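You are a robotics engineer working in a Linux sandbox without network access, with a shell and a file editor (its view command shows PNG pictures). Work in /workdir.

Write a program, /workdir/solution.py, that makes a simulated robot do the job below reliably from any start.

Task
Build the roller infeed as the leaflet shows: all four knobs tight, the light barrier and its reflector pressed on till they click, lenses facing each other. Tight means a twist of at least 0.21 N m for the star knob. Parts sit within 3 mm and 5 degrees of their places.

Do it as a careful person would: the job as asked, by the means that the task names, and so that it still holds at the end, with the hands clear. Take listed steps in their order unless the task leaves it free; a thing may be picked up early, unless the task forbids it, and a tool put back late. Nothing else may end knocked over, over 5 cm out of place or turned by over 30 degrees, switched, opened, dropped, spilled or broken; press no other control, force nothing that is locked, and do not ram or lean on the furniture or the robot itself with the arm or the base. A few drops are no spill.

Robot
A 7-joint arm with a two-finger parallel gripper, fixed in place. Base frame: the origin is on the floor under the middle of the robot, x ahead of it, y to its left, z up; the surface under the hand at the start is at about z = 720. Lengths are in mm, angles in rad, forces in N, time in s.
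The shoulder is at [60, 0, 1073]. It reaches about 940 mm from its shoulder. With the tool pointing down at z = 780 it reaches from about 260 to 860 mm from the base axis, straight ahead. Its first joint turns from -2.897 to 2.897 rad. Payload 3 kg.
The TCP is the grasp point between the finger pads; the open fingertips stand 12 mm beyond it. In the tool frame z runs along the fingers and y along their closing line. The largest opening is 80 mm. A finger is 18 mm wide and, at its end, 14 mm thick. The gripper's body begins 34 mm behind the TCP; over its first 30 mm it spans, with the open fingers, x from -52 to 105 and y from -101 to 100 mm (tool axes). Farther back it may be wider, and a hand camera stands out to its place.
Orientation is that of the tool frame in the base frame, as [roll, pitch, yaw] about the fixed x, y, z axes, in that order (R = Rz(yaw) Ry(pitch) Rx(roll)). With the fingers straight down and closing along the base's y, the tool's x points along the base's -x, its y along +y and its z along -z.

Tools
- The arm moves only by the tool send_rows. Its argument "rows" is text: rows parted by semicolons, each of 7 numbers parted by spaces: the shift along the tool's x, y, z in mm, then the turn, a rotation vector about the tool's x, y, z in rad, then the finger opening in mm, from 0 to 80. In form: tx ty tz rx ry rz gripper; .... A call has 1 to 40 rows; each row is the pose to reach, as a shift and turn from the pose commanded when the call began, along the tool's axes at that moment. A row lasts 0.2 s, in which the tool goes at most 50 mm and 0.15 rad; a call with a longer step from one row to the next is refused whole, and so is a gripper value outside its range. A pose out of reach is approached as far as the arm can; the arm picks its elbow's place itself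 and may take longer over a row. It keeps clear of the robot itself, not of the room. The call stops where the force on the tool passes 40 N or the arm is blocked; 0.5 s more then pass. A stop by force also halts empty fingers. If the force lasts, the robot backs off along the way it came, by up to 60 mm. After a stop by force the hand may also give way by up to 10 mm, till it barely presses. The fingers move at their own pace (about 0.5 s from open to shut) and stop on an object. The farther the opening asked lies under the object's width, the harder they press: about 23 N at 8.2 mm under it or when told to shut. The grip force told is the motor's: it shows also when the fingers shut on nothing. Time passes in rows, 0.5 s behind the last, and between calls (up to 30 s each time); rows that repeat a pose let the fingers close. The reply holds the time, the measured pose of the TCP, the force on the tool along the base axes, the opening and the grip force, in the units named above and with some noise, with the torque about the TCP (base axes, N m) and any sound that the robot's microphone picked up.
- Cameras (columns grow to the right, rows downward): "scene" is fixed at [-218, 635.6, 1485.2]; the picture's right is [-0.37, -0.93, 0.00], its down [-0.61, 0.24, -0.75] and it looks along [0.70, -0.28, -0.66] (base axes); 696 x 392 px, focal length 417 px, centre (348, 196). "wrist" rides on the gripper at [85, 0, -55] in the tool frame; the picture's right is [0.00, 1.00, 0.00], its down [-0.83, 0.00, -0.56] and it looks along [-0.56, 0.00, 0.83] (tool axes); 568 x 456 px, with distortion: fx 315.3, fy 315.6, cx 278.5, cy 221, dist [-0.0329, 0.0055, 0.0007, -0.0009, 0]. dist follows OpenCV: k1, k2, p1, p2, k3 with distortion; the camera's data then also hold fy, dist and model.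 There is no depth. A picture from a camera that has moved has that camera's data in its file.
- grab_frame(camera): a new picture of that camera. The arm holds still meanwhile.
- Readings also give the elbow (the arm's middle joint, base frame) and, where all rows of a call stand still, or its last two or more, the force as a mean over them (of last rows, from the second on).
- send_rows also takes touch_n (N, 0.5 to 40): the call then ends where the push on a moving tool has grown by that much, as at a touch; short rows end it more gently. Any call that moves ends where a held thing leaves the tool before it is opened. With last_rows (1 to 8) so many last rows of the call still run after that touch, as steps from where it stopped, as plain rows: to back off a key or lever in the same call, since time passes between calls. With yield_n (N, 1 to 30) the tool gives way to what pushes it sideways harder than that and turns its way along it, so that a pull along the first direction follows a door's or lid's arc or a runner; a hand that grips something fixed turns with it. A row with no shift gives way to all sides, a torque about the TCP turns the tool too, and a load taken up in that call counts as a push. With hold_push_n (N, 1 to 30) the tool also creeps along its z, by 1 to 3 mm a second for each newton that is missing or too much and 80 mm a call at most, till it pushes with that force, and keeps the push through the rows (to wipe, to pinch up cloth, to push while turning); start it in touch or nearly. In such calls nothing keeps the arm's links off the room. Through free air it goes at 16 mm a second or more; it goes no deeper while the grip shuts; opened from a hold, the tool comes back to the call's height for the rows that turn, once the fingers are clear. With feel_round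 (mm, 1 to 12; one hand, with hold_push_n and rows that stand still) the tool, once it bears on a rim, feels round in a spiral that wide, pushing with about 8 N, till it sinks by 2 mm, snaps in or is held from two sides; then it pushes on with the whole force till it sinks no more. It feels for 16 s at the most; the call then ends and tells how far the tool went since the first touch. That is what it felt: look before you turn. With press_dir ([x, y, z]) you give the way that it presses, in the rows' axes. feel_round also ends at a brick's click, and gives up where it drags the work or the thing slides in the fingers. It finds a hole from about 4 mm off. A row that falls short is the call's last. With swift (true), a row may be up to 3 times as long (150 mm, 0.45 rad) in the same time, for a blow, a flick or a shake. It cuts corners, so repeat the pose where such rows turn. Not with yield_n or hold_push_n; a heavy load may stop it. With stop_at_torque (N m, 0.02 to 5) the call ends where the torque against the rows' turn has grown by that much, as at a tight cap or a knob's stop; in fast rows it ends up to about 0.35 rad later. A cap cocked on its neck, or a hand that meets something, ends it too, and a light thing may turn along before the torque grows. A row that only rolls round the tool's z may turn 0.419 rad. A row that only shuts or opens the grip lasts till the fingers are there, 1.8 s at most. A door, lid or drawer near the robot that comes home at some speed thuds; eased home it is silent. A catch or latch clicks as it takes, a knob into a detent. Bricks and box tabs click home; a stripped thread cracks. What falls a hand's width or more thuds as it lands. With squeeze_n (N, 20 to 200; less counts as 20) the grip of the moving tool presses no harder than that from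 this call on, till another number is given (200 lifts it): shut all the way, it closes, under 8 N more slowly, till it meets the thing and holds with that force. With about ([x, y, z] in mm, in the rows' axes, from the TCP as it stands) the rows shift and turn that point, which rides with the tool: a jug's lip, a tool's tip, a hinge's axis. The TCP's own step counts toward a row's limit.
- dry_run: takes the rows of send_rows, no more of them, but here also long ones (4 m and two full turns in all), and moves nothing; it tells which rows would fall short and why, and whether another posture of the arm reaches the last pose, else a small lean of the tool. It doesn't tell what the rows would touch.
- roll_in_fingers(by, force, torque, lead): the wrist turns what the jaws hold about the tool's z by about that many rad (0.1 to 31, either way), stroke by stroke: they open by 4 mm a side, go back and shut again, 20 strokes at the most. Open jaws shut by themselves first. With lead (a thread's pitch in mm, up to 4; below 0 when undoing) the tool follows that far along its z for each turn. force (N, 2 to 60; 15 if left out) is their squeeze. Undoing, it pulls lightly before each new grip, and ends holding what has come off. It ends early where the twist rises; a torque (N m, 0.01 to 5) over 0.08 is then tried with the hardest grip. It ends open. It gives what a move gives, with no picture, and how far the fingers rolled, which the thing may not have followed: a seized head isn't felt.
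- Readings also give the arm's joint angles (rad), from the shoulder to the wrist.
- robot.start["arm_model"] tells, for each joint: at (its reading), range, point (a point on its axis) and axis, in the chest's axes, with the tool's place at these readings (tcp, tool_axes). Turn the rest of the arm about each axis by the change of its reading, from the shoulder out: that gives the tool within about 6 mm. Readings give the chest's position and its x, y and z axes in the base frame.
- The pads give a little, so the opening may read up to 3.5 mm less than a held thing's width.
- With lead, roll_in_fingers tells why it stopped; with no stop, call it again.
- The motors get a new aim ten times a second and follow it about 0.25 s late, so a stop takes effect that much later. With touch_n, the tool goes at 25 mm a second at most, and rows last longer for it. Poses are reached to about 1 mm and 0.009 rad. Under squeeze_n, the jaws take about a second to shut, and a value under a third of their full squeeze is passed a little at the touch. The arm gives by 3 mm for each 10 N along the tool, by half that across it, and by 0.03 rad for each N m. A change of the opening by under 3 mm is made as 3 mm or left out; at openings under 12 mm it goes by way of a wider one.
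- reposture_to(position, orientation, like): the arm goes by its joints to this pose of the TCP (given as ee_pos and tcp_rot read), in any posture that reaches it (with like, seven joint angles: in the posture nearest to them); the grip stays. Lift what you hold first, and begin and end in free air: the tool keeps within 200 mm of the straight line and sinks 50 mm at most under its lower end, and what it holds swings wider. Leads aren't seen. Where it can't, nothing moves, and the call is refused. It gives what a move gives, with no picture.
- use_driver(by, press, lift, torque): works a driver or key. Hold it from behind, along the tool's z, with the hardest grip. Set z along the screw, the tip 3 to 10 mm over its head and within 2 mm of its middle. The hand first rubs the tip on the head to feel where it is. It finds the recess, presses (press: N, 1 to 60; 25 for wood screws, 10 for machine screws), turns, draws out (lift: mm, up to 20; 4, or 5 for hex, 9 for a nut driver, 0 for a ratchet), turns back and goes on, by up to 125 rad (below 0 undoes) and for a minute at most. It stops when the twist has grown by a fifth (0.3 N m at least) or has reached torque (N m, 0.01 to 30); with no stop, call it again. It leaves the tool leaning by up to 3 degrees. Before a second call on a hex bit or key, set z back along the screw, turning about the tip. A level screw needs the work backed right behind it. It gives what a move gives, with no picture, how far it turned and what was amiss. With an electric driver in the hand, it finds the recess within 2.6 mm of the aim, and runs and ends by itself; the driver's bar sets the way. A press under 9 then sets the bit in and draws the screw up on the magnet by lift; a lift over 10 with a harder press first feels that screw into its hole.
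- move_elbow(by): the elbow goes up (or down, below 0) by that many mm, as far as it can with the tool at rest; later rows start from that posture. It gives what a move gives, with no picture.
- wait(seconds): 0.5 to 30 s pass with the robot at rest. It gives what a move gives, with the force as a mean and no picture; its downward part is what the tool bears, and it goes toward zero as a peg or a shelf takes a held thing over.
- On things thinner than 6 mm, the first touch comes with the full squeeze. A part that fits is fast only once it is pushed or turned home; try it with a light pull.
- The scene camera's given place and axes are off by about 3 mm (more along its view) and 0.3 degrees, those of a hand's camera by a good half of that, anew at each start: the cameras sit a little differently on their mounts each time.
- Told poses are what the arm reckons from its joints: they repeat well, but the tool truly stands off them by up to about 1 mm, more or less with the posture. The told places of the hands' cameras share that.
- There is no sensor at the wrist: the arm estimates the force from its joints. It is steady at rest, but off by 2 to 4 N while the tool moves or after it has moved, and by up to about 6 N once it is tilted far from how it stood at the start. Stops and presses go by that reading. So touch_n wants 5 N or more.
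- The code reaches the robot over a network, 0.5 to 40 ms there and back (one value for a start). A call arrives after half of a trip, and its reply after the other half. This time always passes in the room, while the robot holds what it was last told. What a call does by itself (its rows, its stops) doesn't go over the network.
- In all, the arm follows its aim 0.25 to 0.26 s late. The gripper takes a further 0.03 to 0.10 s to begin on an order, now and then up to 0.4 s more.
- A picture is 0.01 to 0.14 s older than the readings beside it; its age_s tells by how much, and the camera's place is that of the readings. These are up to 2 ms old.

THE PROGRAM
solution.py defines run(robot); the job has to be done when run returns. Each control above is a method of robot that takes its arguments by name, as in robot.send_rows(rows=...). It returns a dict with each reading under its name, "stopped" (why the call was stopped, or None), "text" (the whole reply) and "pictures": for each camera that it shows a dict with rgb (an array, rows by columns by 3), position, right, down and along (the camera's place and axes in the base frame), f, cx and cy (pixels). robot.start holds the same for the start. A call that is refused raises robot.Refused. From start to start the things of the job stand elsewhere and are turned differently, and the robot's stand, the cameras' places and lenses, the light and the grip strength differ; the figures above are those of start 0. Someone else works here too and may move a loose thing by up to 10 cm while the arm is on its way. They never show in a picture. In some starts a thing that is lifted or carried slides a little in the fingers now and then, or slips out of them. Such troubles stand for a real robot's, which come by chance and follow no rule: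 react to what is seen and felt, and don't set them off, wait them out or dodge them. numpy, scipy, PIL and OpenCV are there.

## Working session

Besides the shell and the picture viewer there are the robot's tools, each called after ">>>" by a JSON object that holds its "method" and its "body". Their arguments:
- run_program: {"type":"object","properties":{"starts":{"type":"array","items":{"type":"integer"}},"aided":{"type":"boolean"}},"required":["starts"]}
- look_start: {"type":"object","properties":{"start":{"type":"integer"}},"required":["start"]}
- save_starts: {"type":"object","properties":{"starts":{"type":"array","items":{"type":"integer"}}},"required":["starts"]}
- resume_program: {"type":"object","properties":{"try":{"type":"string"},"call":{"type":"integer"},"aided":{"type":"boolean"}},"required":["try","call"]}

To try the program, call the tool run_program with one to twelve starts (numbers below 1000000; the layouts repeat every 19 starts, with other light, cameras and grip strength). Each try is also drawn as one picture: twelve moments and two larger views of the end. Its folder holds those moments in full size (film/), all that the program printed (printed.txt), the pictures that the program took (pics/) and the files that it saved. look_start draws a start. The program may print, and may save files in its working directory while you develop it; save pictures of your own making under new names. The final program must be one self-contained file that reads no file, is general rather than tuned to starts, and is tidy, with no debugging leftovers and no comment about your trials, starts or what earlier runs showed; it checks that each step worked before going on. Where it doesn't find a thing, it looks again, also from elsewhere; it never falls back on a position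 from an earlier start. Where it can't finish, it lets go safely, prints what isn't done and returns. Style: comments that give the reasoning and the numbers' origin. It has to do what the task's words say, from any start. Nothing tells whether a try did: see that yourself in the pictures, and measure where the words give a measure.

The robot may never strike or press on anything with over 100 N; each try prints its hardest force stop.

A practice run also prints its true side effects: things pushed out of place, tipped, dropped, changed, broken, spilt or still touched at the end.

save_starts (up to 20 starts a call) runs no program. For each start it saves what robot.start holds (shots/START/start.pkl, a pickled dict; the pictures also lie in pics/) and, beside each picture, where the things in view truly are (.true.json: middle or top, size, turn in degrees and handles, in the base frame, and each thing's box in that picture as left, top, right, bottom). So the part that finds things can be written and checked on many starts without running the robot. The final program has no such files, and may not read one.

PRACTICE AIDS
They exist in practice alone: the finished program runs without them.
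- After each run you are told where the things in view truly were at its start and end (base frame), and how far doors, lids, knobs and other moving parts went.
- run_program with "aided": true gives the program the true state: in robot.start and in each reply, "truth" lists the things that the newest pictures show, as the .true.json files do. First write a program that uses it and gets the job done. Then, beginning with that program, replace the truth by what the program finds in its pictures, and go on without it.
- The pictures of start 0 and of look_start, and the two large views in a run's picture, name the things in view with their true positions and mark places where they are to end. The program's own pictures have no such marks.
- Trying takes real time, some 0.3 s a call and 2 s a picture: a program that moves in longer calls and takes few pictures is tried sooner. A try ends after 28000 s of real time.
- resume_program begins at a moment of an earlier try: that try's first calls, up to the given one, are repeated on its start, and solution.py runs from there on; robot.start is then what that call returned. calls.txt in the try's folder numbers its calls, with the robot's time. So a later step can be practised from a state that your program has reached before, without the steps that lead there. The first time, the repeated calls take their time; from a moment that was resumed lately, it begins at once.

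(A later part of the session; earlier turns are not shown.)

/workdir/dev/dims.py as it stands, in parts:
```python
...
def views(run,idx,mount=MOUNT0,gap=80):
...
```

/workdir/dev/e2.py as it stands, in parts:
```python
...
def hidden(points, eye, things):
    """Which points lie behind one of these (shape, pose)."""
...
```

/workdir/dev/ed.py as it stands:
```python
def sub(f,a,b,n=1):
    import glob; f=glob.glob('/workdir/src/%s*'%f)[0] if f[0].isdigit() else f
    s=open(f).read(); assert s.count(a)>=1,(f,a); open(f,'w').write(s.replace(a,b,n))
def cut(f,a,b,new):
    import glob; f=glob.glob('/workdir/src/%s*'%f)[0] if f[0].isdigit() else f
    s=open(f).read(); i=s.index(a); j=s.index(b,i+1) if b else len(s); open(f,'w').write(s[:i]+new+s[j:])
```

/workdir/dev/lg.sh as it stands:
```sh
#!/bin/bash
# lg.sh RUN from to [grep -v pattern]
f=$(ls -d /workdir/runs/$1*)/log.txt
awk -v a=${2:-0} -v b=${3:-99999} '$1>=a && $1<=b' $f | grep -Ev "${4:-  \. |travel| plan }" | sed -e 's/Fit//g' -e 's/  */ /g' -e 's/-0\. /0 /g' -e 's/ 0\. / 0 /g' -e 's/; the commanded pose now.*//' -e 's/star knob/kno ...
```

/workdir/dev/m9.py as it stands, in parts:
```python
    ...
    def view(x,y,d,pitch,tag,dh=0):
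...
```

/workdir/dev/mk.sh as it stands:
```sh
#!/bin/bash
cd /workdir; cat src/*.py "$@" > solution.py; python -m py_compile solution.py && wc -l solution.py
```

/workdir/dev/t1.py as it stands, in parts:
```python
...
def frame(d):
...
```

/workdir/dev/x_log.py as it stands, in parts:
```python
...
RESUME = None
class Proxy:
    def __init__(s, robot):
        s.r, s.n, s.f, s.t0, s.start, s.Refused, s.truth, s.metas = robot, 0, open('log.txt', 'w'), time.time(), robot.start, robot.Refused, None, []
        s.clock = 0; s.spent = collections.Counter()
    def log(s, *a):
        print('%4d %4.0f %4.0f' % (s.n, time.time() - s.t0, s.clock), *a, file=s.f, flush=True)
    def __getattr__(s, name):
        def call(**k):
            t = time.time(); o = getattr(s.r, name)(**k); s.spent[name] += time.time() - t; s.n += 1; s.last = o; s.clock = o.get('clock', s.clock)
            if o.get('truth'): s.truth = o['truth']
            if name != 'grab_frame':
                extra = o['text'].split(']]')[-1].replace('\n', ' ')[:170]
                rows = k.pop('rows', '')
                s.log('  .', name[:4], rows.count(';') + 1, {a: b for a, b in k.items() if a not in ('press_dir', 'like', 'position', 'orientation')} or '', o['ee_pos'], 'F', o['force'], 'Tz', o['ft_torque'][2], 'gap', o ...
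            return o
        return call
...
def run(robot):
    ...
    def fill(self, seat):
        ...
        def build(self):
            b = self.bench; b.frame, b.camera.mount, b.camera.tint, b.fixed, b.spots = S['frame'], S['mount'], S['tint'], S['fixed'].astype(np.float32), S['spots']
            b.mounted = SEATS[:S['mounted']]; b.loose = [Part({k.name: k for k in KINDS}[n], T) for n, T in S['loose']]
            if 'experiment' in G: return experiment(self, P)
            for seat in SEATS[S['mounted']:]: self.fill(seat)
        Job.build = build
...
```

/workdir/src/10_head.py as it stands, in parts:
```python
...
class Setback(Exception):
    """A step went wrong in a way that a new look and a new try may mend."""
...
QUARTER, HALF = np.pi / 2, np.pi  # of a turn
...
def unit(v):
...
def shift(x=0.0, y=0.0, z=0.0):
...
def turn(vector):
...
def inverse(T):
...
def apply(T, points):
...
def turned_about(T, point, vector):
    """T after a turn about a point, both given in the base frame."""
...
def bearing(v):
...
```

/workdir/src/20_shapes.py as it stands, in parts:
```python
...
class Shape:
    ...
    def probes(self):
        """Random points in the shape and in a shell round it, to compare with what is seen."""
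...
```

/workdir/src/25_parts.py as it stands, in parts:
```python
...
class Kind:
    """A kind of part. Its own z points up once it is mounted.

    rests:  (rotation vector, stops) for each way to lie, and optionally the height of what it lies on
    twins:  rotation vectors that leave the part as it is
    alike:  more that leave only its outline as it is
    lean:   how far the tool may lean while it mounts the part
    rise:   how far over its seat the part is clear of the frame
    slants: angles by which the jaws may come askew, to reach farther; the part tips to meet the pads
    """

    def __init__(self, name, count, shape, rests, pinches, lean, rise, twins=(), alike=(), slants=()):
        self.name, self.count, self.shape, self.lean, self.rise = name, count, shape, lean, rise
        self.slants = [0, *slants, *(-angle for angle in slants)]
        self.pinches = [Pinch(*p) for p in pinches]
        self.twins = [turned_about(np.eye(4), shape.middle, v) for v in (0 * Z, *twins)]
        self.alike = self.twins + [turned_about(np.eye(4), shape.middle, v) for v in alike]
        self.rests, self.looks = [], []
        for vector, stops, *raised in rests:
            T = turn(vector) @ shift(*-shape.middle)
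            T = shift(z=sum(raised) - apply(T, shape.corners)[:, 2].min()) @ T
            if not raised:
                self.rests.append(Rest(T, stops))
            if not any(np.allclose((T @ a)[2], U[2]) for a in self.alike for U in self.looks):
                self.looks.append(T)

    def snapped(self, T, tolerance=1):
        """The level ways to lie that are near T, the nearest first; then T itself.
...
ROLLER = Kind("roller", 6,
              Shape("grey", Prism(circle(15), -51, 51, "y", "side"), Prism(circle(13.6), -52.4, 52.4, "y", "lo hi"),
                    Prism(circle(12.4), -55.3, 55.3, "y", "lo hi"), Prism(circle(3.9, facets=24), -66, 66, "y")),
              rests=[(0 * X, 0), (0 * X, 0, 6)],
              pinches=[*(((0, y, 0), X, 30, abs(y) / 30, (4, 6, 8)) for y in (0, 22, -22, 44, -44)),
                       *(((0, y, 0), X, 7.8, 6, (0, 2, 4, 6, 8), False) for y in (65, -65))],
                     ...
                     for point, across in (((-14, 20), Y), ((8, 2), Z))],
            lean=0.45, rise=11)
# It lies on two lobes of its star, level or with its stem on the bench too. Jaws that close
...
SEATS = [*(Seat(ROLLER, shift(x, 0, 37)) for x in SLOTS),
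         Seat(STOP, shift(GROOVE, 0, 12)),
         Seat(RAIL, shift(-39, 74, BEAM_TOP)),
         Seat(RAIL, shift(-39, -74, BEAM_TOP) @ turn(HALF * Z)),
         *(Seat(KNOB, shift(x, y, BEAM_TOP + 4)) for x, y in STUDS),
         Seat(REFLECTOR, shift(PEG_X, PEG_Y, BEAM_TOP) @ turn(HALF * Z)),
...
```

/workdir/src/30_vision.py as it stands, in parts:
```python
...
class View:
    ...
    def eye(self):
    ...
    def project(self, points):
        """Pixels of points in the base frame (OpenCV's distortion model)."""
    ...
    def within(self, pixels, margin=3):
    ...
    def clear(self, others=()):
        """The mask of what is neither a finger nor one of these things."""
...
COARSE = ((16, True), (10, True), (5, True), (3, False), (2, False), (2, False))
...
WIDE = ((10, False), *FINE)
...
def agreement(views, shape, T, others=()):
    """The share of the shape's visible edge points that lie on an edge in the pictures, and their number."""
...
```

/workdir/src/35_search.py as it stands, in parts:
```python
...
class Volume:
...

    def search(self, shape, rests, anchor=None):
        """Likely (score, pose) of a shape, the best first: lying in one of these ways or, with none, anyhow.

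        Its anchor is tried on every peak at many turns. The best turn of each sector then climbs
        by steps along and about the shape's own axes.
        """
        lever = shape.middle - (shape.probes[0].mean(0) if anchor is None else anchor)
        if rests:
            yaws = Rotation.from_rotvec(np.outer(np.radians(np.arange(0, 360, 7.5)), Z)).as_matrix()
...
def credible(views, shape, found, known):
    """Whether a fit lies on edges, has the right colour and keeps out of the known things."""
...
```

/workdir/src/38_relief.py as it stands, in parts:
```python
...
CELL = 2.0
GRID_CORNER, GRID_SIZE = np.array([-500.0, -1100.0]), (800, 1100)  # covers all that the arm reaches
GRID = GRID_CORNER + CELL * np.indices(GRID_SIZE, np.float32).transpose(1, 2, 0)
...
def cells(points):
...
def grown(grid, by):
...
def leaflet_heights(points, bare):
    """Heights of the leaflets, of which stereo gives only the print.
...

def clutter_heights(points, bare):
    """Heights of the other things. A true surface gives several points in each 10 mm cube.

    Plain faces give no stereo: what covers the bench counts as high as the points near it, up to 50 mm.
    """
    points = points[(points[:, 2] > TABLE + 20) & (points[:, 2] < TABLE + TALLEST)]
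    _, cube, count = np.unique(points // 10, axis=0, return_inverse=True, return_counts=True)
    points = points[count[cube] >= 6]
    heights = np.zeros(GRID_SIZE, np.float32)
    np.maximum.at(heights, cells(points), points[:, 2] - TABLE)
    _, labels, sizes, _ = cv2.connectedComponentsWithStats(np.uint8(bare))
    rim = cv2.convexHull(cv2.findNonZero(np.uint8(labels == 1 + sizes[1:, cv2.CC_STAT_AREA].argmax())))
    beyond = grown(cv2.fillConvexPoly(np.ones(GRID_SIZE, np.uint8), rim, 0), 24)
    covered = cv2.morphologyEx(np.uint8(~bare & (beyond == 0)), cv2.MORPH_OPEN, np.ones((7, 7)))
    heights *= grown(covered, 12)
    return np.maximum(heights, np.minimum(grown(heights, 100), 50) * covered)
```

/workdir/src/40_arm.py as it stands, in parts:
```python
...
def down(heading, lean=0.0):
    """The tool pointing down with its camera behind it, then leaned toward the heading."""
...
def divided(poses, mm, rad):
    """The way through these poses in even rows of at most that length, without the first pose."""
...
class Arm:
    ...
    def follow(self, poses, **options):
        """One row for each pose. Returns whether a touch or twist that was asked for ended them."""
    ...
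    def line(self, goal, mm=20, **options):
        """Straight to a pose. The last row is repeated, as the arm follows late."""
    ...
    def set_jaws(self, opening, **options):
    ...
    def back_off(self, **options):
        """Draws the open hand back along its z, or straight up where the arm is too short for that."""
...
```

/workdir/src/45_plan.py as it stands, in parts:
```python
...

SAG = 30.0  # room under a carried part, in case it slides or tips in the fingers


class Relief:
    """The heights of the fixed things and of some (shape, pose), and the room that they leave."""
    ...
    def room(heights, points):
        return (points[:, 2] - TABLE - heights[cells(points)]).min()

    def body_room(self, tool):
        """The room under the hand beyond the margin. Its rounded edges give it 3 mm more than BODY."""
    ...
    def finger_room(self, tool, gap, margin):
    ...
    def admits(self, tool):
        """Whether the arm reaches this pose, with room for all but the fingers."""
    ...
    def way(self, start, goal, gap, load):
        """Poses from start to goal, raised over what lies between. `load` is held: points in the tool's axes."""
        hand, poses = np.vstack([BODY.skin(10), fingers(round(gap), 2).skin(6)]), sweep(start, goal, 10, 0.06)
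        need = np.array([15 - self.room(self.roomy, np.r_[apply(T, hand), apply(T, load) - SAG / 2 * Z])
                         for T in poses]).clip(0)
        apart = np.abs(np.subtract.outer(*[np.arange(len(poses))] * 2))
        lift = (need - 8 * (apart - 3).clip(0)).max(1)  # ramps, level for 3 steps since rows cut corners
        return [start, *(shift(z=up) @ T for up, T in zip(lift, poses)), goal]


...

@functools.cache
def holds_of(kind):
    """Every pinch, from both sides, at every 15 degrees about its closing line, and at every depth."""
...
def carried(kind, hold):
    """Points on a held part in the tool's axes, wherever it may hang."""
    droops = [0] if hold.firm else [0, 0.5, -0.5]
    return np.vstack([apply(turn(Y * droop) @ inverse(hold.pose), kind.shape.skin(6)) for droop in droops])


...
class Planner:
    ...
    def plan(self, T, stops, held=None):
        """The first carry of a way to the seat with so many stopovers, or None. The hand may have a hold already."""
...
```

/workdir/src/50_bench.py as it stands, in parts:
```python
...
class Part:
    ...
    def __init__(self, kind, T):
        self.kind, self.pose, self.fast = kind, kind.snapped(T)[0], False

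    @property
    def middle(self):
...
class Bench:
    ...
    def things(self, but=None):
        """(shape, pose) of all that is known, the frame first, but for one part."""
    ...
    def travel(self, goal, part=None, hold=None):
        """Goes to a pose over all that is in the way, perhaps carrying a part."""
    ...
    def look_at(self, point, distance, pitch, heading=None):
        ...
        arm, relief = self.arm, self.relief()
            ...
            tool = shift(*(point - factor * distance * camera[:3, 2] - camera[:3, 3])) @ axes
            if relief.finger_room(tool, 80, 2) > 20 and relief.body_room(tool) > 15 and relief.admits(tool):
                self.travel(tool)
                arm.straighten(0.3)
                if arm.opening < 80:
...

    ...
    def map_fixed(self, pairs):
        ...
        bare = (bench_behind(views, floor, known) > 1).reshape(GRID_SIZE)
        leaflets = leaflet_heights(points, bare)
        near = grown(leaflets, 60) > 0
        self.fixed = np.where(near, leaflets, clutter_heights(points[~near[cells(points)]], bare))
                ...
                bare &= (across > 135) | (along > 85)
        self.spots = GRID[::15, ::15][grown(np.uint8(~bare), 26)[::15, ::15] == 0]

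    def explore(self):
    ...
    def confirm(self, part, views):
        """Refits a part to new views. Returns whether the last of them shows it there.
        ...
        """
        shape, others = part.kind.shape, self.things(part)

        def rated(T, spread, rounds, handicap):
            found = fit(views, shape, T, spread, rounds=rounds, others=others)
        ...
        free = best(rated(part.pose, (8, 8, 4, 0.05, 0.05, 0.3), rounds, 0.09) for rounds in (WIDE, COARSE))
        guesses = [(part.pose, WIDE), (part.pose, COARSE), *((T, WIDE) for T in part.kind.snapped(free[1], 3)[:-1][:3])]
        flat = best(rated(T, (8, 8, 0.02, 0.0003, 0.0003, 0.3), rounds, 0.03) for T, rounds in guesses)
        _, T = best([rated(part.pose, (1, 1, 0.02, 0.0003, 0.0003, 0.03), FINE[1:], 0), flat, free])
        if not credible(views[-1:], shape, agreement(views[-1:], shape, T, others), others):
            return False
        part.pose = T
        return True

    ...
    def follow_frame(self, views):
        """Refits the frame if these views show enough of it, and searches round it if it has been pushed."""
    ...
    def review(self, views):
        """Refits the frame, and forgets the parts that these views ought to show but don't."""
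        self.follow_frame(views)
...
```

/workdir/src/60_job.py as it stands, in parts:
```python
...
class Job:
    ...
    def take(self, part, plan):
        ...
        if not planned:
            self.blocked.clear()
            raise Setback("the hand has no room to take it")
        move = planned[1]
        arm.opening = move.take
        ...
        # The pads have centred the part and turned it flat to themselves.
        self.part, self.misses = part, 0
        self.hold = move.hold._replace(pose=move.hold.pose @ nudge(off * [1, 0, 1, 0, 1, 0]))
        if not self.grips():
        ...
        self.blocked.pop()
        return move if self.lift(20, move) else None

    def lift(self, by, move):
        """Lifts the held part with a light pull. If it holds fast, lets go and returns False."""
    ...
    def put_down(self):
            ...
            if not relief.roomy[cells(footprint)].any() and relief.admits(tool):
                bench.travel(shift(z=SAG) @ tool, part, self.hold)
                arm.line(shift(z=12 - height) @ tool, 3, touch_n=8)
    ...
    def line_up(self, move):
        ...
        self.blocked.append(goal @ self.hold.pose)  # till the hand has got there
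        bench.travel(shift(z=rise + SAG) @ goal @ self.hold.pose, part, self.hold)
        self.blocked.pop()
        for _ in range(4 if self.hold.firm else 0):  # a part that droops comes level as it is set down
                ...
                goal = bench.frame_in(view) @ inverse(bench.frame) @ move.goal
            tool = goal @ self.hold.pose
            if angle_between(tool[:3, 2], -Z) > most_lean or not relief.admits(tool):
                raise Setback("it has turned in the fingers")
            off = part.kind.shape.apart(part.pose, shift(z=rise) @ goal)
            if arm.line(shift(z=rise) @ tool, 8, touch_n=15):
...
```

```bash
cd /workdir/dev && cat > e51.py <<'EOF'
from ed import *
# rail legs
sub('25','''    alike:  more that leave only its outline as it is
''','''    alike:  more that leave only its outline as it is
    double: a move that leaves its outline so nearly as it is that only a close look tells
''')
sub('25','''twins=(), alike=(), slants=()):
        self.name, self.count, self.shape, self.lean, self.rise = name, count, shape, lean, rise
''','''twins=(), alike=(), double=None, slants=()):
        self.name, self.count, self.shape, self.lean, self.rise = name, count, shape, lean, rise
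        self.double = double
''')
sub('25','''            lean=0.45, rise=11)''','''            lean=0.45, rise=11, double=turned_about(np.eye(4), (0, -16, 0), HALF * unit(Y + Z)))''')
sub('50','''        guesses = [(part.pose, WIDE), (part.pose, COARSE), *((T, WIDE) for T in part.kind.snapped(free[1], 3)[:-1][:3])]
''','''        guesses = [(part.pose, WIDE), (part.pose, COARSE), *((T, WIDE) for T in kind.snapped(free[1], 3)[:-1][:3])]
        if kind.double is not None:
            guesses.append((kind.snapped(part.pose @ kind.double, 3)[0], WIDE))
''')
sub('50','''        shape, others = part.kind.shape, self.things(part)

        def rated''','''        kind, shape, others = part.kind, part.kind.shape, self.things(part)

        def rated''')
sub('50','''        if not credible(views[-1:], shape, agreement(views[-1:], shape, T, others), others):
            return False
''','''        if not credible(views[-1:], shape, agreement(views[-1:], shape, T, others), others):
            part.doubts += 1
            return False
''')
sub('50','''        self.kind, self.pose, self.fast = kind, kind.snapped(T)[0], False
''','''        self.kind, self.pose, self.fast = kind, kind.snapped(T)[0], False
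        self.doubts = 0  # the looks that failed to bear its pose out
''')
cut('50','''        """Refits the frame, and forgets''','''    def search(self''','''        """Refits the frame. Forgets the parts that these views ought to show but don't, or that are in doubt."""
        self.follow_frame(views)
        for part in list(self.loose):
            bulk, others = apply(part.pose, part.kind.shape.probes[0]), self.things(part)
            shown = {view: (view.within(view.project(bulk), 10) & ~view.hidden(bulk, others)).mean() for view in views}
            showing = sorted((view for view in views if shown[view] > 0.6), key=shown.get)
            if part.doubts > 1 or showing and not self.confirm(part, showing):
                self.loose.remove(part)
            
'''.replace('            \n','\n'))
sub('60','''        self.part, self.misses = part, 0
''','''        self.part, self.misses, part.doubts = part, 0, 0
''')
# look_at
sub('50','''            if relief.finger_room(tool, 80, 2) > 20 and relief.body_room(tool) > 15 and relief.admits(tool):
''','''            room = min(relief.finger_room(tool, gap, 2) for gap in (0, 28, 54, 80))  # the jaws open there
            if room > 20 and relief.body_room(tool) > 15 and relief.admits(tool):
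''')
# carry heights
sub('45','''SAG = 30.0  # room under a carried part, in case it slides or tips in the fingers


''','')
cut('45','''        need = np.array([15''','''        apart = ''','''        need = np.array([max(15 - self.room(self.roomy, apply(T, hand)), 6 - self.room(self.roomy, apply(T, load)), 0)
                         for T in poses])
''')
sub('45','''heights[cells(points)]).min()''','''heights[cells(points)]).min(initial=np.inf)''')
sub('45','''        """Poses from start to goal, raised over what lies between. `load` is held: points in the tool's axes."""
''','''        """Poses from start to goal, raised over what lies between. `load` is held: points in the tool's axes.

        They keep low, since a part that falls from higher up bounces and rolls farther.
        """
''')
cut('45','''    """Points on a held part in the tool's axes, wherever''','''@functools.cache
def clears_part''','''    """Points on a held part in the tool's axes, also where it would come to if it slid and tipped on the pads."""
    held, tip = apply(inverse(hold.pose), kind.shape.skin(6)), 0.25 if hold.firm else 0.6
    return np.vstack([held, *(apply(turn(Y * angle) @ shift(z=8), held) for angle in (tip, -tip))])


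''')
sub('60','''        bench.travel(shift(z=rise + SAG) @ goal @ self.hold.pose, part, self.hold)
''','''        tool = goal @ self.hold.pose
        sag = apply(goal, part.kind.shape.corners)[:, 2].min() - apply(tool, carried(part.kind, self.hold))[:, 2].min()
        bench.travel(shift(z=rise + sag) @ tool, part, self.hold)
''')
sub('60','bench.travel(shift(z=SAG) @ tool, part','bench.travel(shift(z=10) @ tool, part')
sub('60','return move if self.lift(20, move) else None','return move if self.lift(14, move) else None')
# spots away from the edge
sub('38','''def clutter_heights(points, bare):''','''def inland(bare):
    """For each cell, how far it lies within the rim of the bench top as seen."""
    _, labels, sizes, _ = cv2.connectedComponentsWithStats(np.uint8(bare))
    rim = cv2.convexHull(cv2.findNonZero(np.uint8(labels == 1 + sizes[1:, cv2.CC_STAT_AREA].argmax())))
    return CELL * cv2.distanceTransform(cv2.fillConvexPoly(np.zeros(GRID_SIZE, np.uint8), rim, 1), cv2.DIST_L2, 5)


def clutter_heights(points, bare):''')
cut('38','''    _, labels, sizes, _ = cv2.connectedComponentsWithStats(np.uint8(bare))
    rim = cv2.convexHull(cv2.findNonZero(np.uint8(labels == 1 + sizes[1:, cv2.CC_STAT_AREA].argmax())))
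    beyond''','''    heights *= ''','''    covered = cv2.morphologyEx(np.uint8(~bare & (inland(bare) > 24)), cv2.MORPH_OPEN, np.ones((7, 7)))
''')
sub('50','''        self.spots = GRID[::15, ::15][grown(np.uint8(~bare), 26)[::15, ::15] == 0]
''','''        # A part that is dropped scatters by some 10 cm, so none is set down nearer to the bench's edge.
        self.spots = GRID[::15, ::15][((grown(np.uint8(~bare), 26) == 0) & ashore)[::15, ::15]]
''')
sub('50','''        leaflets = leaflet_heights(points, bare)
''','''        leaflets, ashore = leaflet_heights(points, bare), inland(bare) > 120
''')
# drag
sub('60','''            self.blocked.clear()
            raise Setback("the hand has no room to take it")
''','''            if not self.blocked:
                self.drag(part, plan)
            self.blocked.clear()
            raise Setback("the hand has no room to take it")
''')
sub('60','''    def lift(self, by, move):''','''    def drag(self, part, plan):
        """Draws a part away from what it lies against, under the shut fingertips, toward where there is a plan."""
        bench, arm, start = self.bench, self.arm, part.pose
        relief, skin = bench.relief(part, 0), apply(start, part.kind.shape.skin(3))
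        top = skin[skin[:, 2] > skin[:, 2].max() - 1].mean(0)
        ways = turn(Z * bearing(start[:3, np.abs(start[2, :3]).argmin()]))[:2, :2].T  # along and across it
        for way in np.c_[np.r_[ways, -ways], np.zeros(4)]:
            part.pose = shift(*30 * way) @ start
            helps, part.pose = plan() and (part.kind is not ROLLER or abs(way @ start[:3, 1]) < 0.5), start
            for side in (QUARTER, -QUARTER) if helps else ():
                tool = shift(*top + 12 * Z) @ down(bearing(way) + side)
                if relief.finger_room(tool, 0, -1) > 0 and relief.admits(tool):
                    arm.set_jaws(0)
                    bench.travel(shift(z=15) @ tool)
                    arm.line(shift(z=-5) @ tool, 2, touch_n=5)
                    pressing = shift(z=-2) @ arm.tool  # the arm gives by 0.3 mm for each newton
                    arm.follow([pressing, *divided([pressing, shift(*24 * way) @ pressing], 3, 1)])
                    return

    def lift(self, by, move):''')
EOF
python e51.py && sed -i "s|^RESUME = .*|RESUME = '/workdir/runs/031_start13/state05.pkl'|" x_log.py && cd .. && dev/mk.sh dev/x_log.py && W=150 dev/lg.sh 031_start13 176 200 "xxx" | grep -v "confirm\|travel" | cut -c1-140 | tail -12
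```

```text
2167 solution.py
198 review [[v193 v195 v198]]  10
198 find_missing [[v193 v195 v198] [[244.33 601.45 720. 0 0. 0 ] [480 480 72]]] -> True missing []; last [('reflector@[696.1 188.5 727.8]', 
198 search [[244.33 601.45 735. ]]  
198 plan [[knob@[625. 130.3 734.1]] seat9] -> [knob@[625. 130.3 734.1] Move(hold [ 0 4. 8. 1.21 1.21 -1.21] w16 take 31.6 leave 31.6 goal [6
198 plan [[reflector@[696.1 188.5 727.8]] seat13] -> [reflector@[696.1 188.5 727.8] Move(hold [ 0 8. 8. 1.21 -1.21 1.21] w26 take 41.7 leave
198 plan [[] seat5]  
198 plan [[roller@[244.5 601.2 735. ]] seat5]  
198 plan [[roller@[244.5 601.2 735. ]] seat5]  
198 plan [[roller@[244.5 601.2 735. ]] seat5]  
198 plan [[roller@[244.5 601.2 735. ]] seat5]  
199 . send 18 [240.0, 585.1, 839.0] F [1.7, 1.1, 1.7] Tz -0.06 gap 79.8 q3 -0.28 
200 plan [[roller@[244.7 601.3 735. ]] seat5]  
```

```bash
cd /workdir/dev && python - <<'EOF'
from ed import *
sub('60','''3, 1)])
                    return
''','''3, 1)])
                    return arm.back_off()
''')
sub('/workdir/dev/x_log.py',"for seat in SEATS[S['mounted']:]: self.fill(seat)","for seat in SEATS[S['mounted']:UNTIL]: self.fill(seat)")
sub('/workdir/dev/x_log.py',"class Proxy:","UNTIL = 6\nclass Proxy:")
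EOF
cat > rs.sh <<'EOF'
#!/bin/bash
# rs.sh [RUN STATE UNTIL] [extra files]: build for resuming; no args = whole runs
cd /workdir
if [ -z "$1" ]; then sed -i "s|^RESUME = .*|RESUME = None|; s|^UNTIL = .*|UNTIL = None|" dev/x_log.py
else sed -i "s|^RESUME = .*|RESUME = '/workdir/runs/$1/state$2.pkl'|; s|^UNTIL = .*|UNTIL = $3|" dev/x_log.py; fi
shift; shift; shift; dev/mk.sh dev/x_log.py "$@"
EOF
chmod +x rs.sh; ./rs.sh 031_start13 05 6
```

```text
2168 solution.py
```

>>> {"method": "resume_program", "body": {"try": "031_start13", "call": 179, "aided": true}}

```text
start 13: the program ran to its end; ended at 570 s after 99 calls; force stops 0; side effects: none; picture: runs/032_start13/film.png
truly, at the start (base frame, mm): roller frame middle [497.0, 300.0, 748.0], turned -44.0 degrees; roller middle [152.0, 279.0, 735.0], turned 63.0 degrees; roller middle [188.0, 397.0, 741.0], turned 36.0 degrees; roller middle [228.0, 426.0, 741.0], turned 36.0 degrees; roller middle [269.0, 455.0, 741.0], turned 36.0 degrees; roller middle [310.0, 485.0, 741.0], turned 36.0 degrees; roller middle [431.0, 600.0, 735.0], turned -159.0 degrees; guide rail middle [386.0, 218.0, 734.0], turned -46.0 degrees; guide rail middle [380.0, 143.0, 734.0], turned 133.0 degrees; end stop middle [595.0, 22.0, 753.0], turned -85.0 degrees; star knob middle [709.0, -44.0, 735.0], turned 71.0 degrees; star knob middle [778.0, 123.0, 735.0], turned -122.0 degrees; star knob middle [770.0, 262.0, 735.0], turned -30.0 degrees; star knob middle [626.0, 131.0, 735.0], turned -78.0 degrees; light barrier middle [499.0, -14.0, 730.0], turned 25.0 degrees; reflector middle [697.0, 189.0, 728.0], turned 167.0 degrees
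truly, at the end (base frame, mm): roller frame middle [497.0, 300.0, 748.0], turned -44.0 degrees; roller middle [536.0, 262.0, 757.0], turned -44.0 degrees; roller middle [503.0, 295.0, 757.0], turned -44.0 degrees; roller middle [469.0, 328.0, 757.0], turned -44.0 degrees; roller middle [435.0, 361.0, 757.0], turned -44.0 degrees; roller middle [402.0, 394.0, 757.0], turned -44.0 degrees; roller middle [569.0, 229.0, 757.0], turned 136.0 degrees; guide rail middle [386.0, 218.0, 734.0], turned -46.0 degrees; guide rail middle [380.0, 143.0, 734.0], turned 133.0 degrees; end stop middle [595.0, 22.0, 753.0], turned -85.0 degrees; star knob middle [709.0, -44.0, 735.0], turned 71.0 degrees; star knob middle [778.0, 123.0, 735.0], turned -122.0 degrees; star knob middle [770.0, 262.0, 735.0], turned -30.0 degrees; star knob middle [626.0, 131.0, 735.0], turned -78.0 degrees; light barrier middle [499.0, -14.0, 730.0], turned 25.0 degrees; reflector middle [697.0, 189.0, 728.0], turned 167.0 degrees
roller: it isn't where it was
roller: the hand has no room to take it
roller: the hand has no room to take it
roller: the hand has no room to take it
Not mounted: end stop, guide rail, guide rail, star knob, star knob, star knob, star knob, reflector, light barrier.
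calls 239 real 164 sim 570 {'send': 63, 'grab': 13, 'repo': 4}
```

```bash
cd /workdir && W=150 dev/lg.sh 032_start13 150 260 "travel|review|find_miss|plan|search" | grep -v "confirm \[\(knob\|light\|refl\|guide\|end\)" | grep "confirm\|touch\|lift\|send 9 " | cut -c1-150 | head -40
```

```text
153 confirm [roller@[431.3 600.6 735. ] [v148 v150 v153]] -> False [(0.20/349) (0.19/126)]x8 moved [0. 0 0. 0 0. 0.] truth off [186.3 -0.4 0 ] yaw 137
155 confirm [roller@[244.4 601.5 735. ] [v155]] -> True [(0.87/174) (0.91/173)]x8 moved [ 0.22 0.28 0 0 0 0.01] truth off [-0.6 0.5 0 ] yaw 137.0 tilt
158 . send 12 {'touch_n': 5} [245.0, 601.1, 764.0] F [0.5, 0.3, 0.3] Tz -0.16 gap 0.0 q3 -0.23 stopped in row 10: touch
159 . send 9 [261.6, 584.2, 762.5] F [-0.7, 1.9, 2.7] Tz -0.17 gap 0.0 q3 -0.22 
162 . send 6 {'touch_n': 15} [262.3, 584.7, 832.5] F [-0.8, 1.0, 0.2] Tz -0.19 gap 10.1 q3 -0.26 
171 confirm [roller@[244.6 601.2 735. ] [v166 v168 v171]] -> True [(0.85/358) (0.83/117)]x8 moved [ 0.35 -0.12 0 0. 0 0 ] truth off [-0.4 0.2 0 ] yaw 
173 confirm [roller@[244.2 601.6 735. ] [v173]] -> True [(0.88/172) (0.93/174)]x8 moved [-0.58 0.09 0 0 0 0 ] truth off [-0.8 0.6 0 ] yaw 137.0 tilt 1
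176 . send 11 {'touch_n': 5} [244.3, 601.3, 764.7] F [0.7, 0.1, 2.8] Tz -0.13 gap 0.0 q3 -0.28 stopped in row 8: touch
177 . send 9 [261.8, 584.9, 763.0] F [-0.5, 0.7, 1.9] Tz -0.17 gap 0.0 q3 -0.28 
180 . send 6 {'touch_n': 15} [261.5, 585.3, 833.1] F [0.0, -0.6, -0.3] Tz -0.39 gap 10.1 q3 -0.33 
189 confirm [roller@[244.8 601. 735. ] [v184 v186 v189]] -> True [(0.80/354) (0.87/119)]x8 moved [ 0.82 -0.1 0 0 0 -0.01] truth off [-0.2 0 0 ] yaw 13
191 confirm [roller@[245. 601.3 735. ] [v191]] -> True [(0.91/175) (0.92/173)]x8 moved [-0.09 0.38 0 0 0 0 ] truth off [0 0.3 0 ] yaw 137.0 tilt 18
194 . send 12 {'touch_n': 5} [245.7, 601.0, 763.7] F [0.2, 1.0, 3.7] Tz -0.12 gap 0.0 q3 -0.30 stopped in row 10: touch
198 . send 6 {'touch_n': 15} [262.6, 584.5, 831.7] F [0.2, -0.9, -0.1] Tz -0.27 gap 10.1 q3 -0.34 
207 confirm [roller@[249. 597.6 735. ] [v202 v204 v207]] -> True [(0.87/359) (0.88/119)]x8 moved [ 5.49 0 0. 0 0. -0.01] truth off [0 0.6 0 ] yaw 136.
210 confirm [roller@[249.1 597.7 735. ] [v210]] -> True [(0.90/168) (0.90/169)]x8 moved [ 0.04 0.12 0 0 0 0 ] truth off [ 0.1 0.7 0 ] yaw 136.0 tilt 3
212 confirm [roller@[248.8 597.4 735. ] [v210 v212]] -> True [(0.92/335) (0.97/162)]x8 moved [-0.04 -0.36 0 0 0 0 ] truth off [-0.2 0.4 0 ] yaw 136.0 
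213 . send 8 {'touch_n': 8} [297.7, 641.9, 763.0] F [1.7, -1.1, 4.0] Tz -0.22 gap 13.2 q3 0.10 stopped in row 5: touch
214 . send 9 {'touch_n': 8} [294.0, 643.4, 740.8] F [2.3, 0.4, 3.6] Tz 0.02 gap 13.2 q3 0.10 
216 . send 4 {'touch_n': 12} [294.1, 643.3, 754.0] F [1.2, -0.8, -2.1] Tz -0.06 gap 7.3 q3 0.10 
216 lift [14 Move(hold [ 0 65. 6. 2.22 -2.22 0 ] w8 take 13.8 leave 17.8 goal [250. 580. 735. 0 0. -0.77] lean 0 stop)] -> True 
218 . send 40 {'touch_n': 6} [294.8, 626.3, 740.8] F [1.2, -0.2, 2.5] Tz -0.06 gap 7.3 q3 0.04 stopped in row 40: touch
221 confirm [roller@[250.3 578.3 735. ] [v221]] -> True [(0.84/162) (0.99/164)]x8 moved [ 1.41 -0.99 0 0. 0 0 ] truth off [-0.7 -0.7 0 ] yaw 136.0 til
224 confirm [roller@[250.9 579. 735. ] [v224]] -> True [(0.88/166) (0.91/169)]x8 moved [-0.12 0.9 0 0 0 0 ] truth off [-0.1 0 0. ] yaw 136.0 tilt 36
226 confirm [roller@[250.7 579.1 735. ] [v224 v226]] -> True [(0.89/400) (0.90/229)]x8 moved [-0.17 -0.01 0 0 0 0 ] truth off [-0.3 0.1 0 ] yaw 136.0 
227 . send 9 {'touch_n': 8} [250.6, 578.9, 741.4] F [1.9, -0.4, 3.7] Tz -0.12 gap 35.3 q3 0.04 
229 . send 4 {'touch_n': 12} [250.2, 578.9, 754.9] F [0.8, 0.5, -1.5] Tz -0.2 gap 29.4 q3 0.04 
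229 lift [14 Move(hold [ 0 0. 6. 2.22 -2.22 0 ] w30 take 36 leave 36 goal [568.67 228.83 756.89 0 0. -0.78] lean 0 SEAT)] -> True 
232 . send 4 {'touch_n': 15} [568.9, 227.8, 791.5] F [0.1, 1.1, 0.1] Tz -0.16 gap 29.4 q3 -0.03 
234 . send 2 {'touch_n': 15} [568.9, 227.6, 791.0] F [0.4, 1.6, -0.7] Tz 0.02 gap 29.4 q3 -0.02 
235 . send 18 {'touch_n': 6} [569.5, 228.1, 765.5] F [1.4, 0.4, 1.3] Tz -0.01 gap 29.4 q3 -0.01 stopped in row 15: touch
238 confirm [roller@[568.8 229.2 756.8] [v238]] -> True [(0.89/197) (0.90/198)]x7 moved [-0.58 -0.18 0 0 0 0 ] truth off [-0.2 0.2 -0.2] yaw 136.0 til
239 . send 9 [497.1, 196.9, 1079.4] F [0.3, 0.0, 0.9] Tz -0.2 gap 36.3 q3 -0.03 
```

```bash
cd /workdir/dev && python - <<'EOF'
from ed import *
cut('60','''                    arm.line(shift(z=-5) @ tool, 2, touch_n=5)''','''                    return arm.back_off()''','''                    arm.line(tool, 2, touch_n=8)
                    arm.follow([*[arm.aim] * 5, *divided([arm.aim, shift(*24 * way) @ arm.aim], 2, 1)], hold_push_n=10)
''')
EOF
./rs.sh 031_start13 05 6
```

```text
2167 solution.py
```

>>> {"method": "resume_program", "body": {"try": "031_start13", "call": 179, "aided": true}}

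```text
start 13: the program ran to its end; ended at 430 s after 49 calls; force stops 0; side effects: none; picture: runs/033_start13/film.png
truly, at the start (base frame, mm): roller frame middle [497.0, 300.0, 748.0], turned -44.0 degrees; roller middle [152.0, 279.0, 735.0], turned 63.0 degrees; roller middle [188.0, 397.0, 741.0], turned 36.0 degrees; roller middle [228.0, 426.0, 741.0], turned 36.0 degrees; roller middle [269.0, 455.0, 741.0], turned 36.0 degrees; roller middle [310.0, 485.0, 741.0], turned 36.0 degrees; roller middle [431.0, 600.0, 735.0], turned -159.0 degrees; guide rail middle [386.0, 218.0, 734.0], turned -46.0 degrees; guide rail middle [380.0, 143.0, 734.0], turned 133.0 degrees; end stop middle [595.0, 22.0, 753.0], turned -85.0 degrees; star knob middle [709.0, -44.0, 735.0], turned 71.0 degrees; star knob middle [778.0, 123.0, 735.0], turned -122.0 degrees; star knob middle [770.0, 262.0, 735.0], turned -30.0 degrees; star knob middle [626.0, 131.0, 735.0], turned -78.0 degrees; light barrier middle [499.0, -14.0, 730.0], turned 25.0 degrees; reflector middle [697.0, 189.0, 728.0], turned 167.0 degrees
truly, at the end (base frame, mm): roller frame middle [497.0, 300.0, 748.0], turned -44.0 degrees; roller middle [536.0, 262.0, 757.0], turned -44.0 degrees; roller middle [503.0, 295.0, 757.0], turned -44.0 degrees; roller middle [469.0, 328.0, 757.0], turned -44.0 degrees; roller middle [435.0, 361.0, 757.0], turned -44.0 degrees; roller middle [402.0, 394.0, 757.0], turned -44.0 degrees; roller middle [570.0, 229.0, 757.0], turned -44.0 degrees; guide rail middle [386.0, 218.0, 734.0], turned -46.0 degrees; guide rail middle [380.0, 143.0, 734.0], turned 133.0 degrees; end stop middle [595.0, 22.0, 753.0], turned -85.0 degrees;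 star knob middle [709.0, -44.0, 735.0], turned 71.0 degrees; star knob middle [778.0, 123.0, 735.0], turned -122.0 degrees; star knob middle [770.0, 262.0, 735.0], turned -30.0 degrees; star knob middle [626.0, 131.0, 735.0], turned -78.0 degrees; light barrier middle [499.0, -14.0, 730.0], turned 25.0 degrees; reflector middle [697.0, 189.0, 728.0], turned 167.0 degrees
roller: it isn't where it was
roller: the hand has no room to take it
Not mounted: end stop, guide rail, guide rail, star knob, star knob, star knob, star knob, reflector, light barrier.
calls 189 real 73 sim 430 {'send': 32, 'grab': 8, 'repo': 2}
```

```bash
cd /workdir && W=170 dev/lg.sh 033_start13 155 180 "travel|review|find_miss|plan|search" | grep -v "confirm \[\(knob\|light\|refl\|guide\|end\)" | grep "confirm\|touch\|lift\|hold_p\|send 6 " | cut -c1-170 | head -14
```

```text
155 confirm [roller@[244.4 601.5 735. ] [v155]] -> True [(0.88/173) (0.92/177)]x8 moved [ 0.17 0.29 0 0 0 0.01] truth off [-0.6 0.5 0 ] yaw 137.0 tilt 18
157 . send 6 [244.2, 601.6, 776.8] F [0.5, 0.6, 0.6] Tz -0.27 gap 0.0 q3 -0.24 
158 . send 9 {'touch_n': 8} [245.7, 601.7, 762.9] F [1.2, -2.1, 6.0] Tz -0.01 gap 0.0 q3 -0.23 
159 . send 18 {'hold_push_n': 10} [261.4, 586.8, 762.1] F [-3.4, 1.1, 11.8] Tz -0.14 gap 0.0 q3 -0.22 
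160 . send 6 [262.1, 585.4, 792.0] F [0.9, -0.6, 0.2] Tz -0.2 gap 0.0 q3 -0.24 
162 . send 6 {'touch_n': 15} [261.9, 585.5, 827.2] F [0.6, 0.1, -0.6] Tz -0.17 gap 10.1 q3 -0.26 
171 confirm [roller@[244.4 601.5 735. ] [v166 v168 v171]] -> False [(0.31/360) (0.29/119)]x8 moved [0. 0 0. 0 0. 0.] truth off [-23.6 22.5 0 ] yaw -44.0 tilt 137
174 confirm [roller@[267.8 579.3 735. ] [v174]] -> True [(0.90/168) (0.92/172)]x8 moved [-0.06 0.28 0 0 0 0 ] truth off [-0.2 0.3 0 ] yaw -44.0 tilt 137
176 confirm [roller@[267.9 579.2 735. ] [v174 v176]] -> True [(0.91/397) (0.90/230)]x8 moved [ 0.1 0.06 0 0 0 0 ] truth off [-0.1 0.2 0 ] yaw -44.0 tilt 137
177 . send 8 {'touch_n': 8} [268.1, 579.7, 740.7] F [-0.2, 1.0, 2.2] Tz -0.03 gap 36.3 q3 0.01 
179 . send 4 {'touch_n': 12} [268.0, 579.6, 754.7] F [0.3, 0.6, -1.1] Tz -0.11 gap 29.4 q3 0.02 
179 lift [14 Move(hold [ 0 0. 6. 2.22 -2.22 0 ] w30 take 36 leave 36 goal [568.63 228.91 756.89 0 0. -0.78] lean 0 SEAT)] -> True 
```

```bash
cd /workdir && dev/rs.sh 031_start97 08 9
```

```text
2167 solution.py
```

>>> {"method": "resume_program", "body": {"try": "031_start97", "call": 379, "aided": true}}

```text
start 97: the program ran to its end; ended at 1101 s after 185 calls; force stops 2, the hardest at 40 N; side effects: none; picture: runs/034_start97/film.png
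truly, at the start (base frame, mm): roller frame middle [472.0, 436.0, 748.0], turned 133.0 degrees; roller middle [105.0, 411.0, 735.0], turned -132.0 degrees; roller middle [169.0, 525.0, 741.0], turned 40.0 degrees; roller middle [207.0, 557.0, 741.0], turned 40.0 degrees; roller middle [246.0, 589.0, 741.0], turned 40.0 degrees; roller middle [284.0, 621.0, 741.0], turned 40.0 degrees; roller middle [423.0, 748.0, 735.0], turned 36.0 degrees; guide rail middle [377.0, 345.0, 734.0], turned -47.0 degrees; guide rail middle [270.0, 299.0, 734.0], turned 121.0 degrees; end stop middle [706.0, 292.0, 753.0], turned -49.0 degrees; star knob middle [771.0, 232.0, 735.0], turned 26.0 degrees; star knob middle [564.0, 135.0, 735.0], turned 87.0 degrees; star knob middle [679.0, 112.0, 735.0], turned 0.0 degrees; star knob middle [424.0, 182.0, 735.0], turned -93.0 degrees; light barrier middle [699.0, 367.0, 730.0], turned 69.0 degrees; reflector middle [745.0, 166.0, 728.0], turned 38.0 degrees
truly, at the end (base frame, mm): roller frame middle [472.0, 436.0, 748.0], turned 133.0 degrees; roller middle [402.0, 511.0, 757.0], turned 133.0 degrees; roller middle [467.0, 442.0, 757.0], turned -47.0 degrees; roller middle [498.0, 406.0, 757.0], turned -47.0 degrees; roller middle [530.0, 372.0, 757.0], turned -47.0 degrees; roller middle [563.0, 338.0, 757.0], turned -47.0 degrees; roller middle [434.0, 476.0, 757.0], turned -47.0 degrees; guide rail middle [353.0, 358.0, 764.0], turned 13.0 degrees; guide rail middle [444.0, 356.0, 780.0], turned 133.0 degrees; end stop middle [376.0, 539.0, 765.0], turned -47.0 degrees; star knob middle [771.0, 232.0, 735.0], turned 26.0 degrees; star knob middle [564.0, 135.0, 735.0], turned 87.0 degrees; star knob middle [679.0, 112.0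, 735.0], turned 0.0 degrees; star knob middle [424.0, 182.0, 735.0], turned -93.0 degrees; light barrier middle [699.0, 367.0, 730.0], turned 69.0 degrees; reflector middle [745.0, 166.0, 728.0], turned 38.0 degrees
guide rail: it isn't where it was
guide rail: it isn't where it was
guide rail: the hand has no room to take it
guide rail: the hand has no room to take it
guide rail: the hand has no room to take it
guide rail: the hand has no room to take it
guide rail: the hand has no room to take it
guide rail: the hand has no room to take it
guide rail: the hand has no room to take it
guide rail: the hand has no room to take it
guide rail: the hand has no room to take it
guide rail: the hand has no room to take it
guide rail: the hand has no room to take it
guide rail: the hand has no room to take it
guide rail: the hand has no room to take it
Stopped: no try with the guide rail worked.
Not mounted: guide rail, star knob, star knob, star knob, star knob, reflector, light barrier.
calls 378 real 275 sim 1101 {'send': 102, 'grab': 39, 'repo': 4}
```

```bash
cd /workdir && W=200 dev/lg.sh 034_start97 190 400 "travel|review|find_miss|plan|search| \. " | grep -v "confirm \[\(knob\|light\|refl\|roller\|end\)" | cut -c1-200 | head -50
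```

```text
194 === FILL seat8 guide rail
197 confirm [guide rail@[377.1 346. 734.6] [v197]] -> False [(0.00/507) (0.00/415)]x8 moved [0. 0 0. 0 0. 0.] truth off [-67.9 -10. -45.4] yaw 133.0 tilt 0
205 confirm [guide rail@[377.1 346. 734.6] [v200 v203 v205]] -> False [(0.00/865) (0.00/340)]x8 moved [0. 0 0. 0 0. 0.] truth off [-67.9 -10. -45.4] yaw 133.0 tilt 0
207 confirm [guide rail@[190.4 379.7 745.5] [v207]] -> True [(0.99/387) (0.99/387)]x8 moved [-12.1 10.33 0.05 0.06 0 0.01] truth off [11.4 -0.3 9.5] yaw 174.0 tilt 90
209 confirm [guide rail@[190.4 379.5 745.5] [v207 v209]] -> True [(0.93/702) (0.78/286)]x8 moved [-0.04 -0.01 -0.15 0 0 0. ] truth off [11.4 -0.5 9.5] yaw 174.0 tilt 90
212 lift [14 Move(hold [ 0 8. 2. -0.52 -1.93 1.93] w4 take 20 leave 20 goal [271.81 358.7 829.8 -1.65 -0.84 -1.65] lean 60 stop)] -> True 
214 see_hold [v214]  [(0.55/248) (0.81/319)]x2 slid [-4.68 -0.63 7.66 -0.01 -0.01 -0.01] truth off [ 1.3 -0.7 -11.6] yaw 154.0 tilt 90
216 see_hold [v216]  [(0.81/322) (0.84/316)]x2 slid [ 0.71 -0.06 0.98 0 0 0 ] truth off [ 1.2 -0.6 -12.6] yaw 148.0 tilt 90
218 lower [[271.81 358.7 829.8 -1.65 -0.84 -1.65] 1.50]  off [-5.25 -0.37 0.37 0 0. 0 ]
221 confirm [guide rail@[279.8 370.9 829.8] [v221]] -> True [(0.97/407) (0.97/407)]x8 moved [ 0 -0.77 0.59 0 0 0 ] truth off [-0.2 0.9 -0.2] yaw -171.0 tilt 90
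225 confirm [guide rail@[281. 371.2 829.8] [v225]] -> True [(0.93/234) (0.88/233)]x8 moved [-0.01 0.65 1.03 -0.01 0 0 ] truth off [ 1. 1.2 -0.2] yaw -171.0 tilt 90
227 confirm [guide rail@[281. 371.2 829.8] [v225 v227]] -> False [(0.39/630) (0.06/397)]x8 moved [0. 0 0. 0 0. 0.] truth off [-72. 13.2 65.8] yaw 13.0 tilt 126
235 confirm [guide rail@[281. 371.2 829.8] [v233 v235 v231]] -> False [(0.06/949) (0.08/274)]x8 moved [0. 0 0. 0 0. 0.] truth off [-72. 13.2 65.8] yaw 13.0 tilt 126
266 confirm [guide rail@[351.5 358.9 763. ] [v266]] -> True [(0.83/307) (0.81/301)]x7 moved [ 1.91 -0.62 -0.42 0 0 0 ] truth off [-1.5 0.9 -1. ] yaw 13.0 tilt 126
273 confirm [guide rail@[353. 359.1 763. ] [v269 v271 v273]] -> True [(0.55/667) (0.63/233)]x7 moved [-1.39 0.24 0.45 0 0. 0 ] truth off [0 1.1 -1. ] yaw 13.0 tilt 126
276 confirm [guide rail@[352.9 356.7 771.5] [v276]] -> True [(0.82/310) (0.82/310)]x7 moved [-2.28 -4.82 -5.25 0.13 0 0 ] truth off [-0.1 -1.3 7.5] yaw 13.0 tilt 126
283 confirm [guide rail@[353.5 359. 764.5] [v279 v281 v283]] -> True [(0.57/667) (0.61/236)]x7 moved [ 1.33 4.07 3.85 -0.15 0 0 ] truth off [0.5 1. 0.5] yaw 13.0 tilt 126
285 confirm [guide rail@[353.3 357. 771. ] [v285]] -> True [(0.80/306) (0.80/306)]x7 moved [-1.7 -2.94 -4.04 0.15 0 0 ] truth off [ 0.3 -1. 7. ] yaw 13.0 tilt 126
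292 confirm [guide rail@[355.2 357.8 771. ] [v288 v290 v292]] -> True [(0.55/666) (0.83/241)]x7 moved [-1.93 0.78 0.25 0 0. 0 ] truth off [ 2.2 -0.2 7. ] yaw 13.0 tilt 126
294 confirm [guide rail@[355.3 357.5 771. ] [v294]] -> True [(0.78/302) (0.77/297)]x7 moved [ 0.04 -0.24 0.2 0 0 0 ] truth off [ 2.3 -0.5 7. ] yaw 13.0 tilt 126
301 confirm [guide rail@[355.7 358.2 771. ] [v297 v299 v301]] -> True [(0.54/665) (0.82/240)]x7 moved [-0.54 0.57 -0.24 0 0. 0 ] truth off [2.7 0.2 7. ] yaw 13.0 tilt 126
303 confirm [guide rail@[355.2 357.6 771. ] [v303]] -> True [(0.80/302) (0.80/301)]x7 moved [ 0.59 -0.52 0.18 0 0 0 ] truth off [ 2.2 -0.4 7. ] yaw 13.0 tilt 126
310 confirm [guide rail@[353.6 359. 764.2] [v306 v308 v310]] -> True [(0.55/667) (0.63/235)]x7 moved [ 3.55 3.05 3.44 -0.16 0 0 ] truth off [0.6 1. 0.2] yaw 13.0 tilt 126
312 confirm [guide rail@[353.2 357.2 771.1] [v312]] -> True [(0.80/308) (0.80/308)]x7 moved [-1.72 -2.83 -4.59 0.16 0 -0.01] truth off [ 0.2 -0.8 7.1] yaw 13.0 tilt 126
319 confirm [guide rail@[353.4 358.9 764.5] [v315 v317 v319]] -> True [(0.55/666) (0.63/234)]x7 moved [ 1.76 3.25 3.83 -0.17 0 0.01] truth off [0.4 0.9 0.5] yaw 13.0 tilt 126
322 confirm [guide rail@[352.9 356.7 770.9] [v322]] -> True [(0.81/308) (0.81/308)]x7 moved [-1.27 -2.87 -4.09 0.17 0 0 ] truth off [-0.1 -1.3 6.9] yaw 13.0 tilt 126
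329 confirm [guide rail@[353.6 358.9 764.5] [v325 v327 v329]] -> True [(0.57/668) (0.63/235)]x7 moved [ 1.18 3.62 3.67 -0.16 0 0.01] truth off [0.6 0.9 0.5] yaw 13.0 tilt 126
331 confirm [guide rail@[353.2 356.7 771.2] [v331]] -> True [(0.82/306) (0.82/306)]x7 moved [-1.58 -3.17 -4.17 0.16 0 -0.01] truth off [ 0.2 -1.3 7.2] yaw 13.0 tilt 126
338 confirm [guide rail@[355. 357.7 771.1] [v334 v336 v338]] -> True [(0.56/666) (0.83/241)]x7 moved [-1.86 0.96 0.07 0 0. 0 ] truth off [ 2. -0.3 7.1] yaw 13.0 tilt 126
340 confirm [guide rail@[355.1 357.5 771.1] [v340]] -> True [(0.82/302) (0.81/299)]x7 moved [-0.07 -0.19 0.2 0 0 0 ] truth off [ 2.1 -0.5 7.1] yaw 13.0 tilt 126
347 confirm [guide rail@[353.8 359.1 764.5] [v343 v345 v347]] -> True [(0.57/665) (0.66/235)]x7 moved [ 3.17 3.24 3.25 -0.15 0 0.01] truth off [0.8 1.1 0.5] yaw 13.0 tilt 126
349 confirm [guide rail@[353.3 356.5 771.4] [v349]] -> True [(0.83/307) (0.83/307)]x7 moved [-1.43 -3.66 -4.15 0.15 0 0 ] truth off [ 0.3 -1.5 7.4] yaw 13.0 tilt 126
356 confirm [guide rail@[353.3 358.7 764.7] [v352 v354 v356]] -> True [(0.56/667) (0.60/234)]x7 moved [ 1.87 3.4 3.53 -0.18 0 0 ] truth off [0.3 0.7 0.7] yaw 13.0 tilt 126
358 confirm [guide rail@[352.9 356.6 771.2] [v358]] -> True [(0.81/307) (0.81/307)]x7 moved [-1.43 -2.53 -4.19 0.18 0 0 ] truth off [-0.1 -1.4 7.2] yaw 13.0 tilt 126
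365 confirm [guide rail@[355.2 357.7 771.2] [v361 v363 v365]] -> True [(0.53/668) (0.83/241)]x7 moved [-2.35 1. 0.27 0 0. 0 ] truth off [ 2.2 -0.3 7.2] yaw 13.0 tilt 126
368 confirm [guide rail@[355.2 357.9 771.2] [v368]] -> True [(0.82/304) (0.79/301)]x7 moved [0 0.16 -0.15 0 0 0 ] truth off [ 2.2 -0.1 7.2] yaw 13.0 tilt 126
375 confirm [guide rail@[353.7 358.9 764.5] [v371 v373 v375]] -> True [(0.56/665) (0.64/234)]x7 moved [ 3.54 2.74 3.66 -0.16 0 0 ] truth off [0.7 0.9 0.5] yaw 13.0 tilt 126
377 confirm [guide rail@[352.6 356.7 771. ] [v377]] -> True [(0.81/308) (0.81/308)]x7 moved [-0.84 -3.1 -4.37 0.16 0 0 ] truth off [-0.4 -1.3 7. ] yaw 13.0 tilt 126
```

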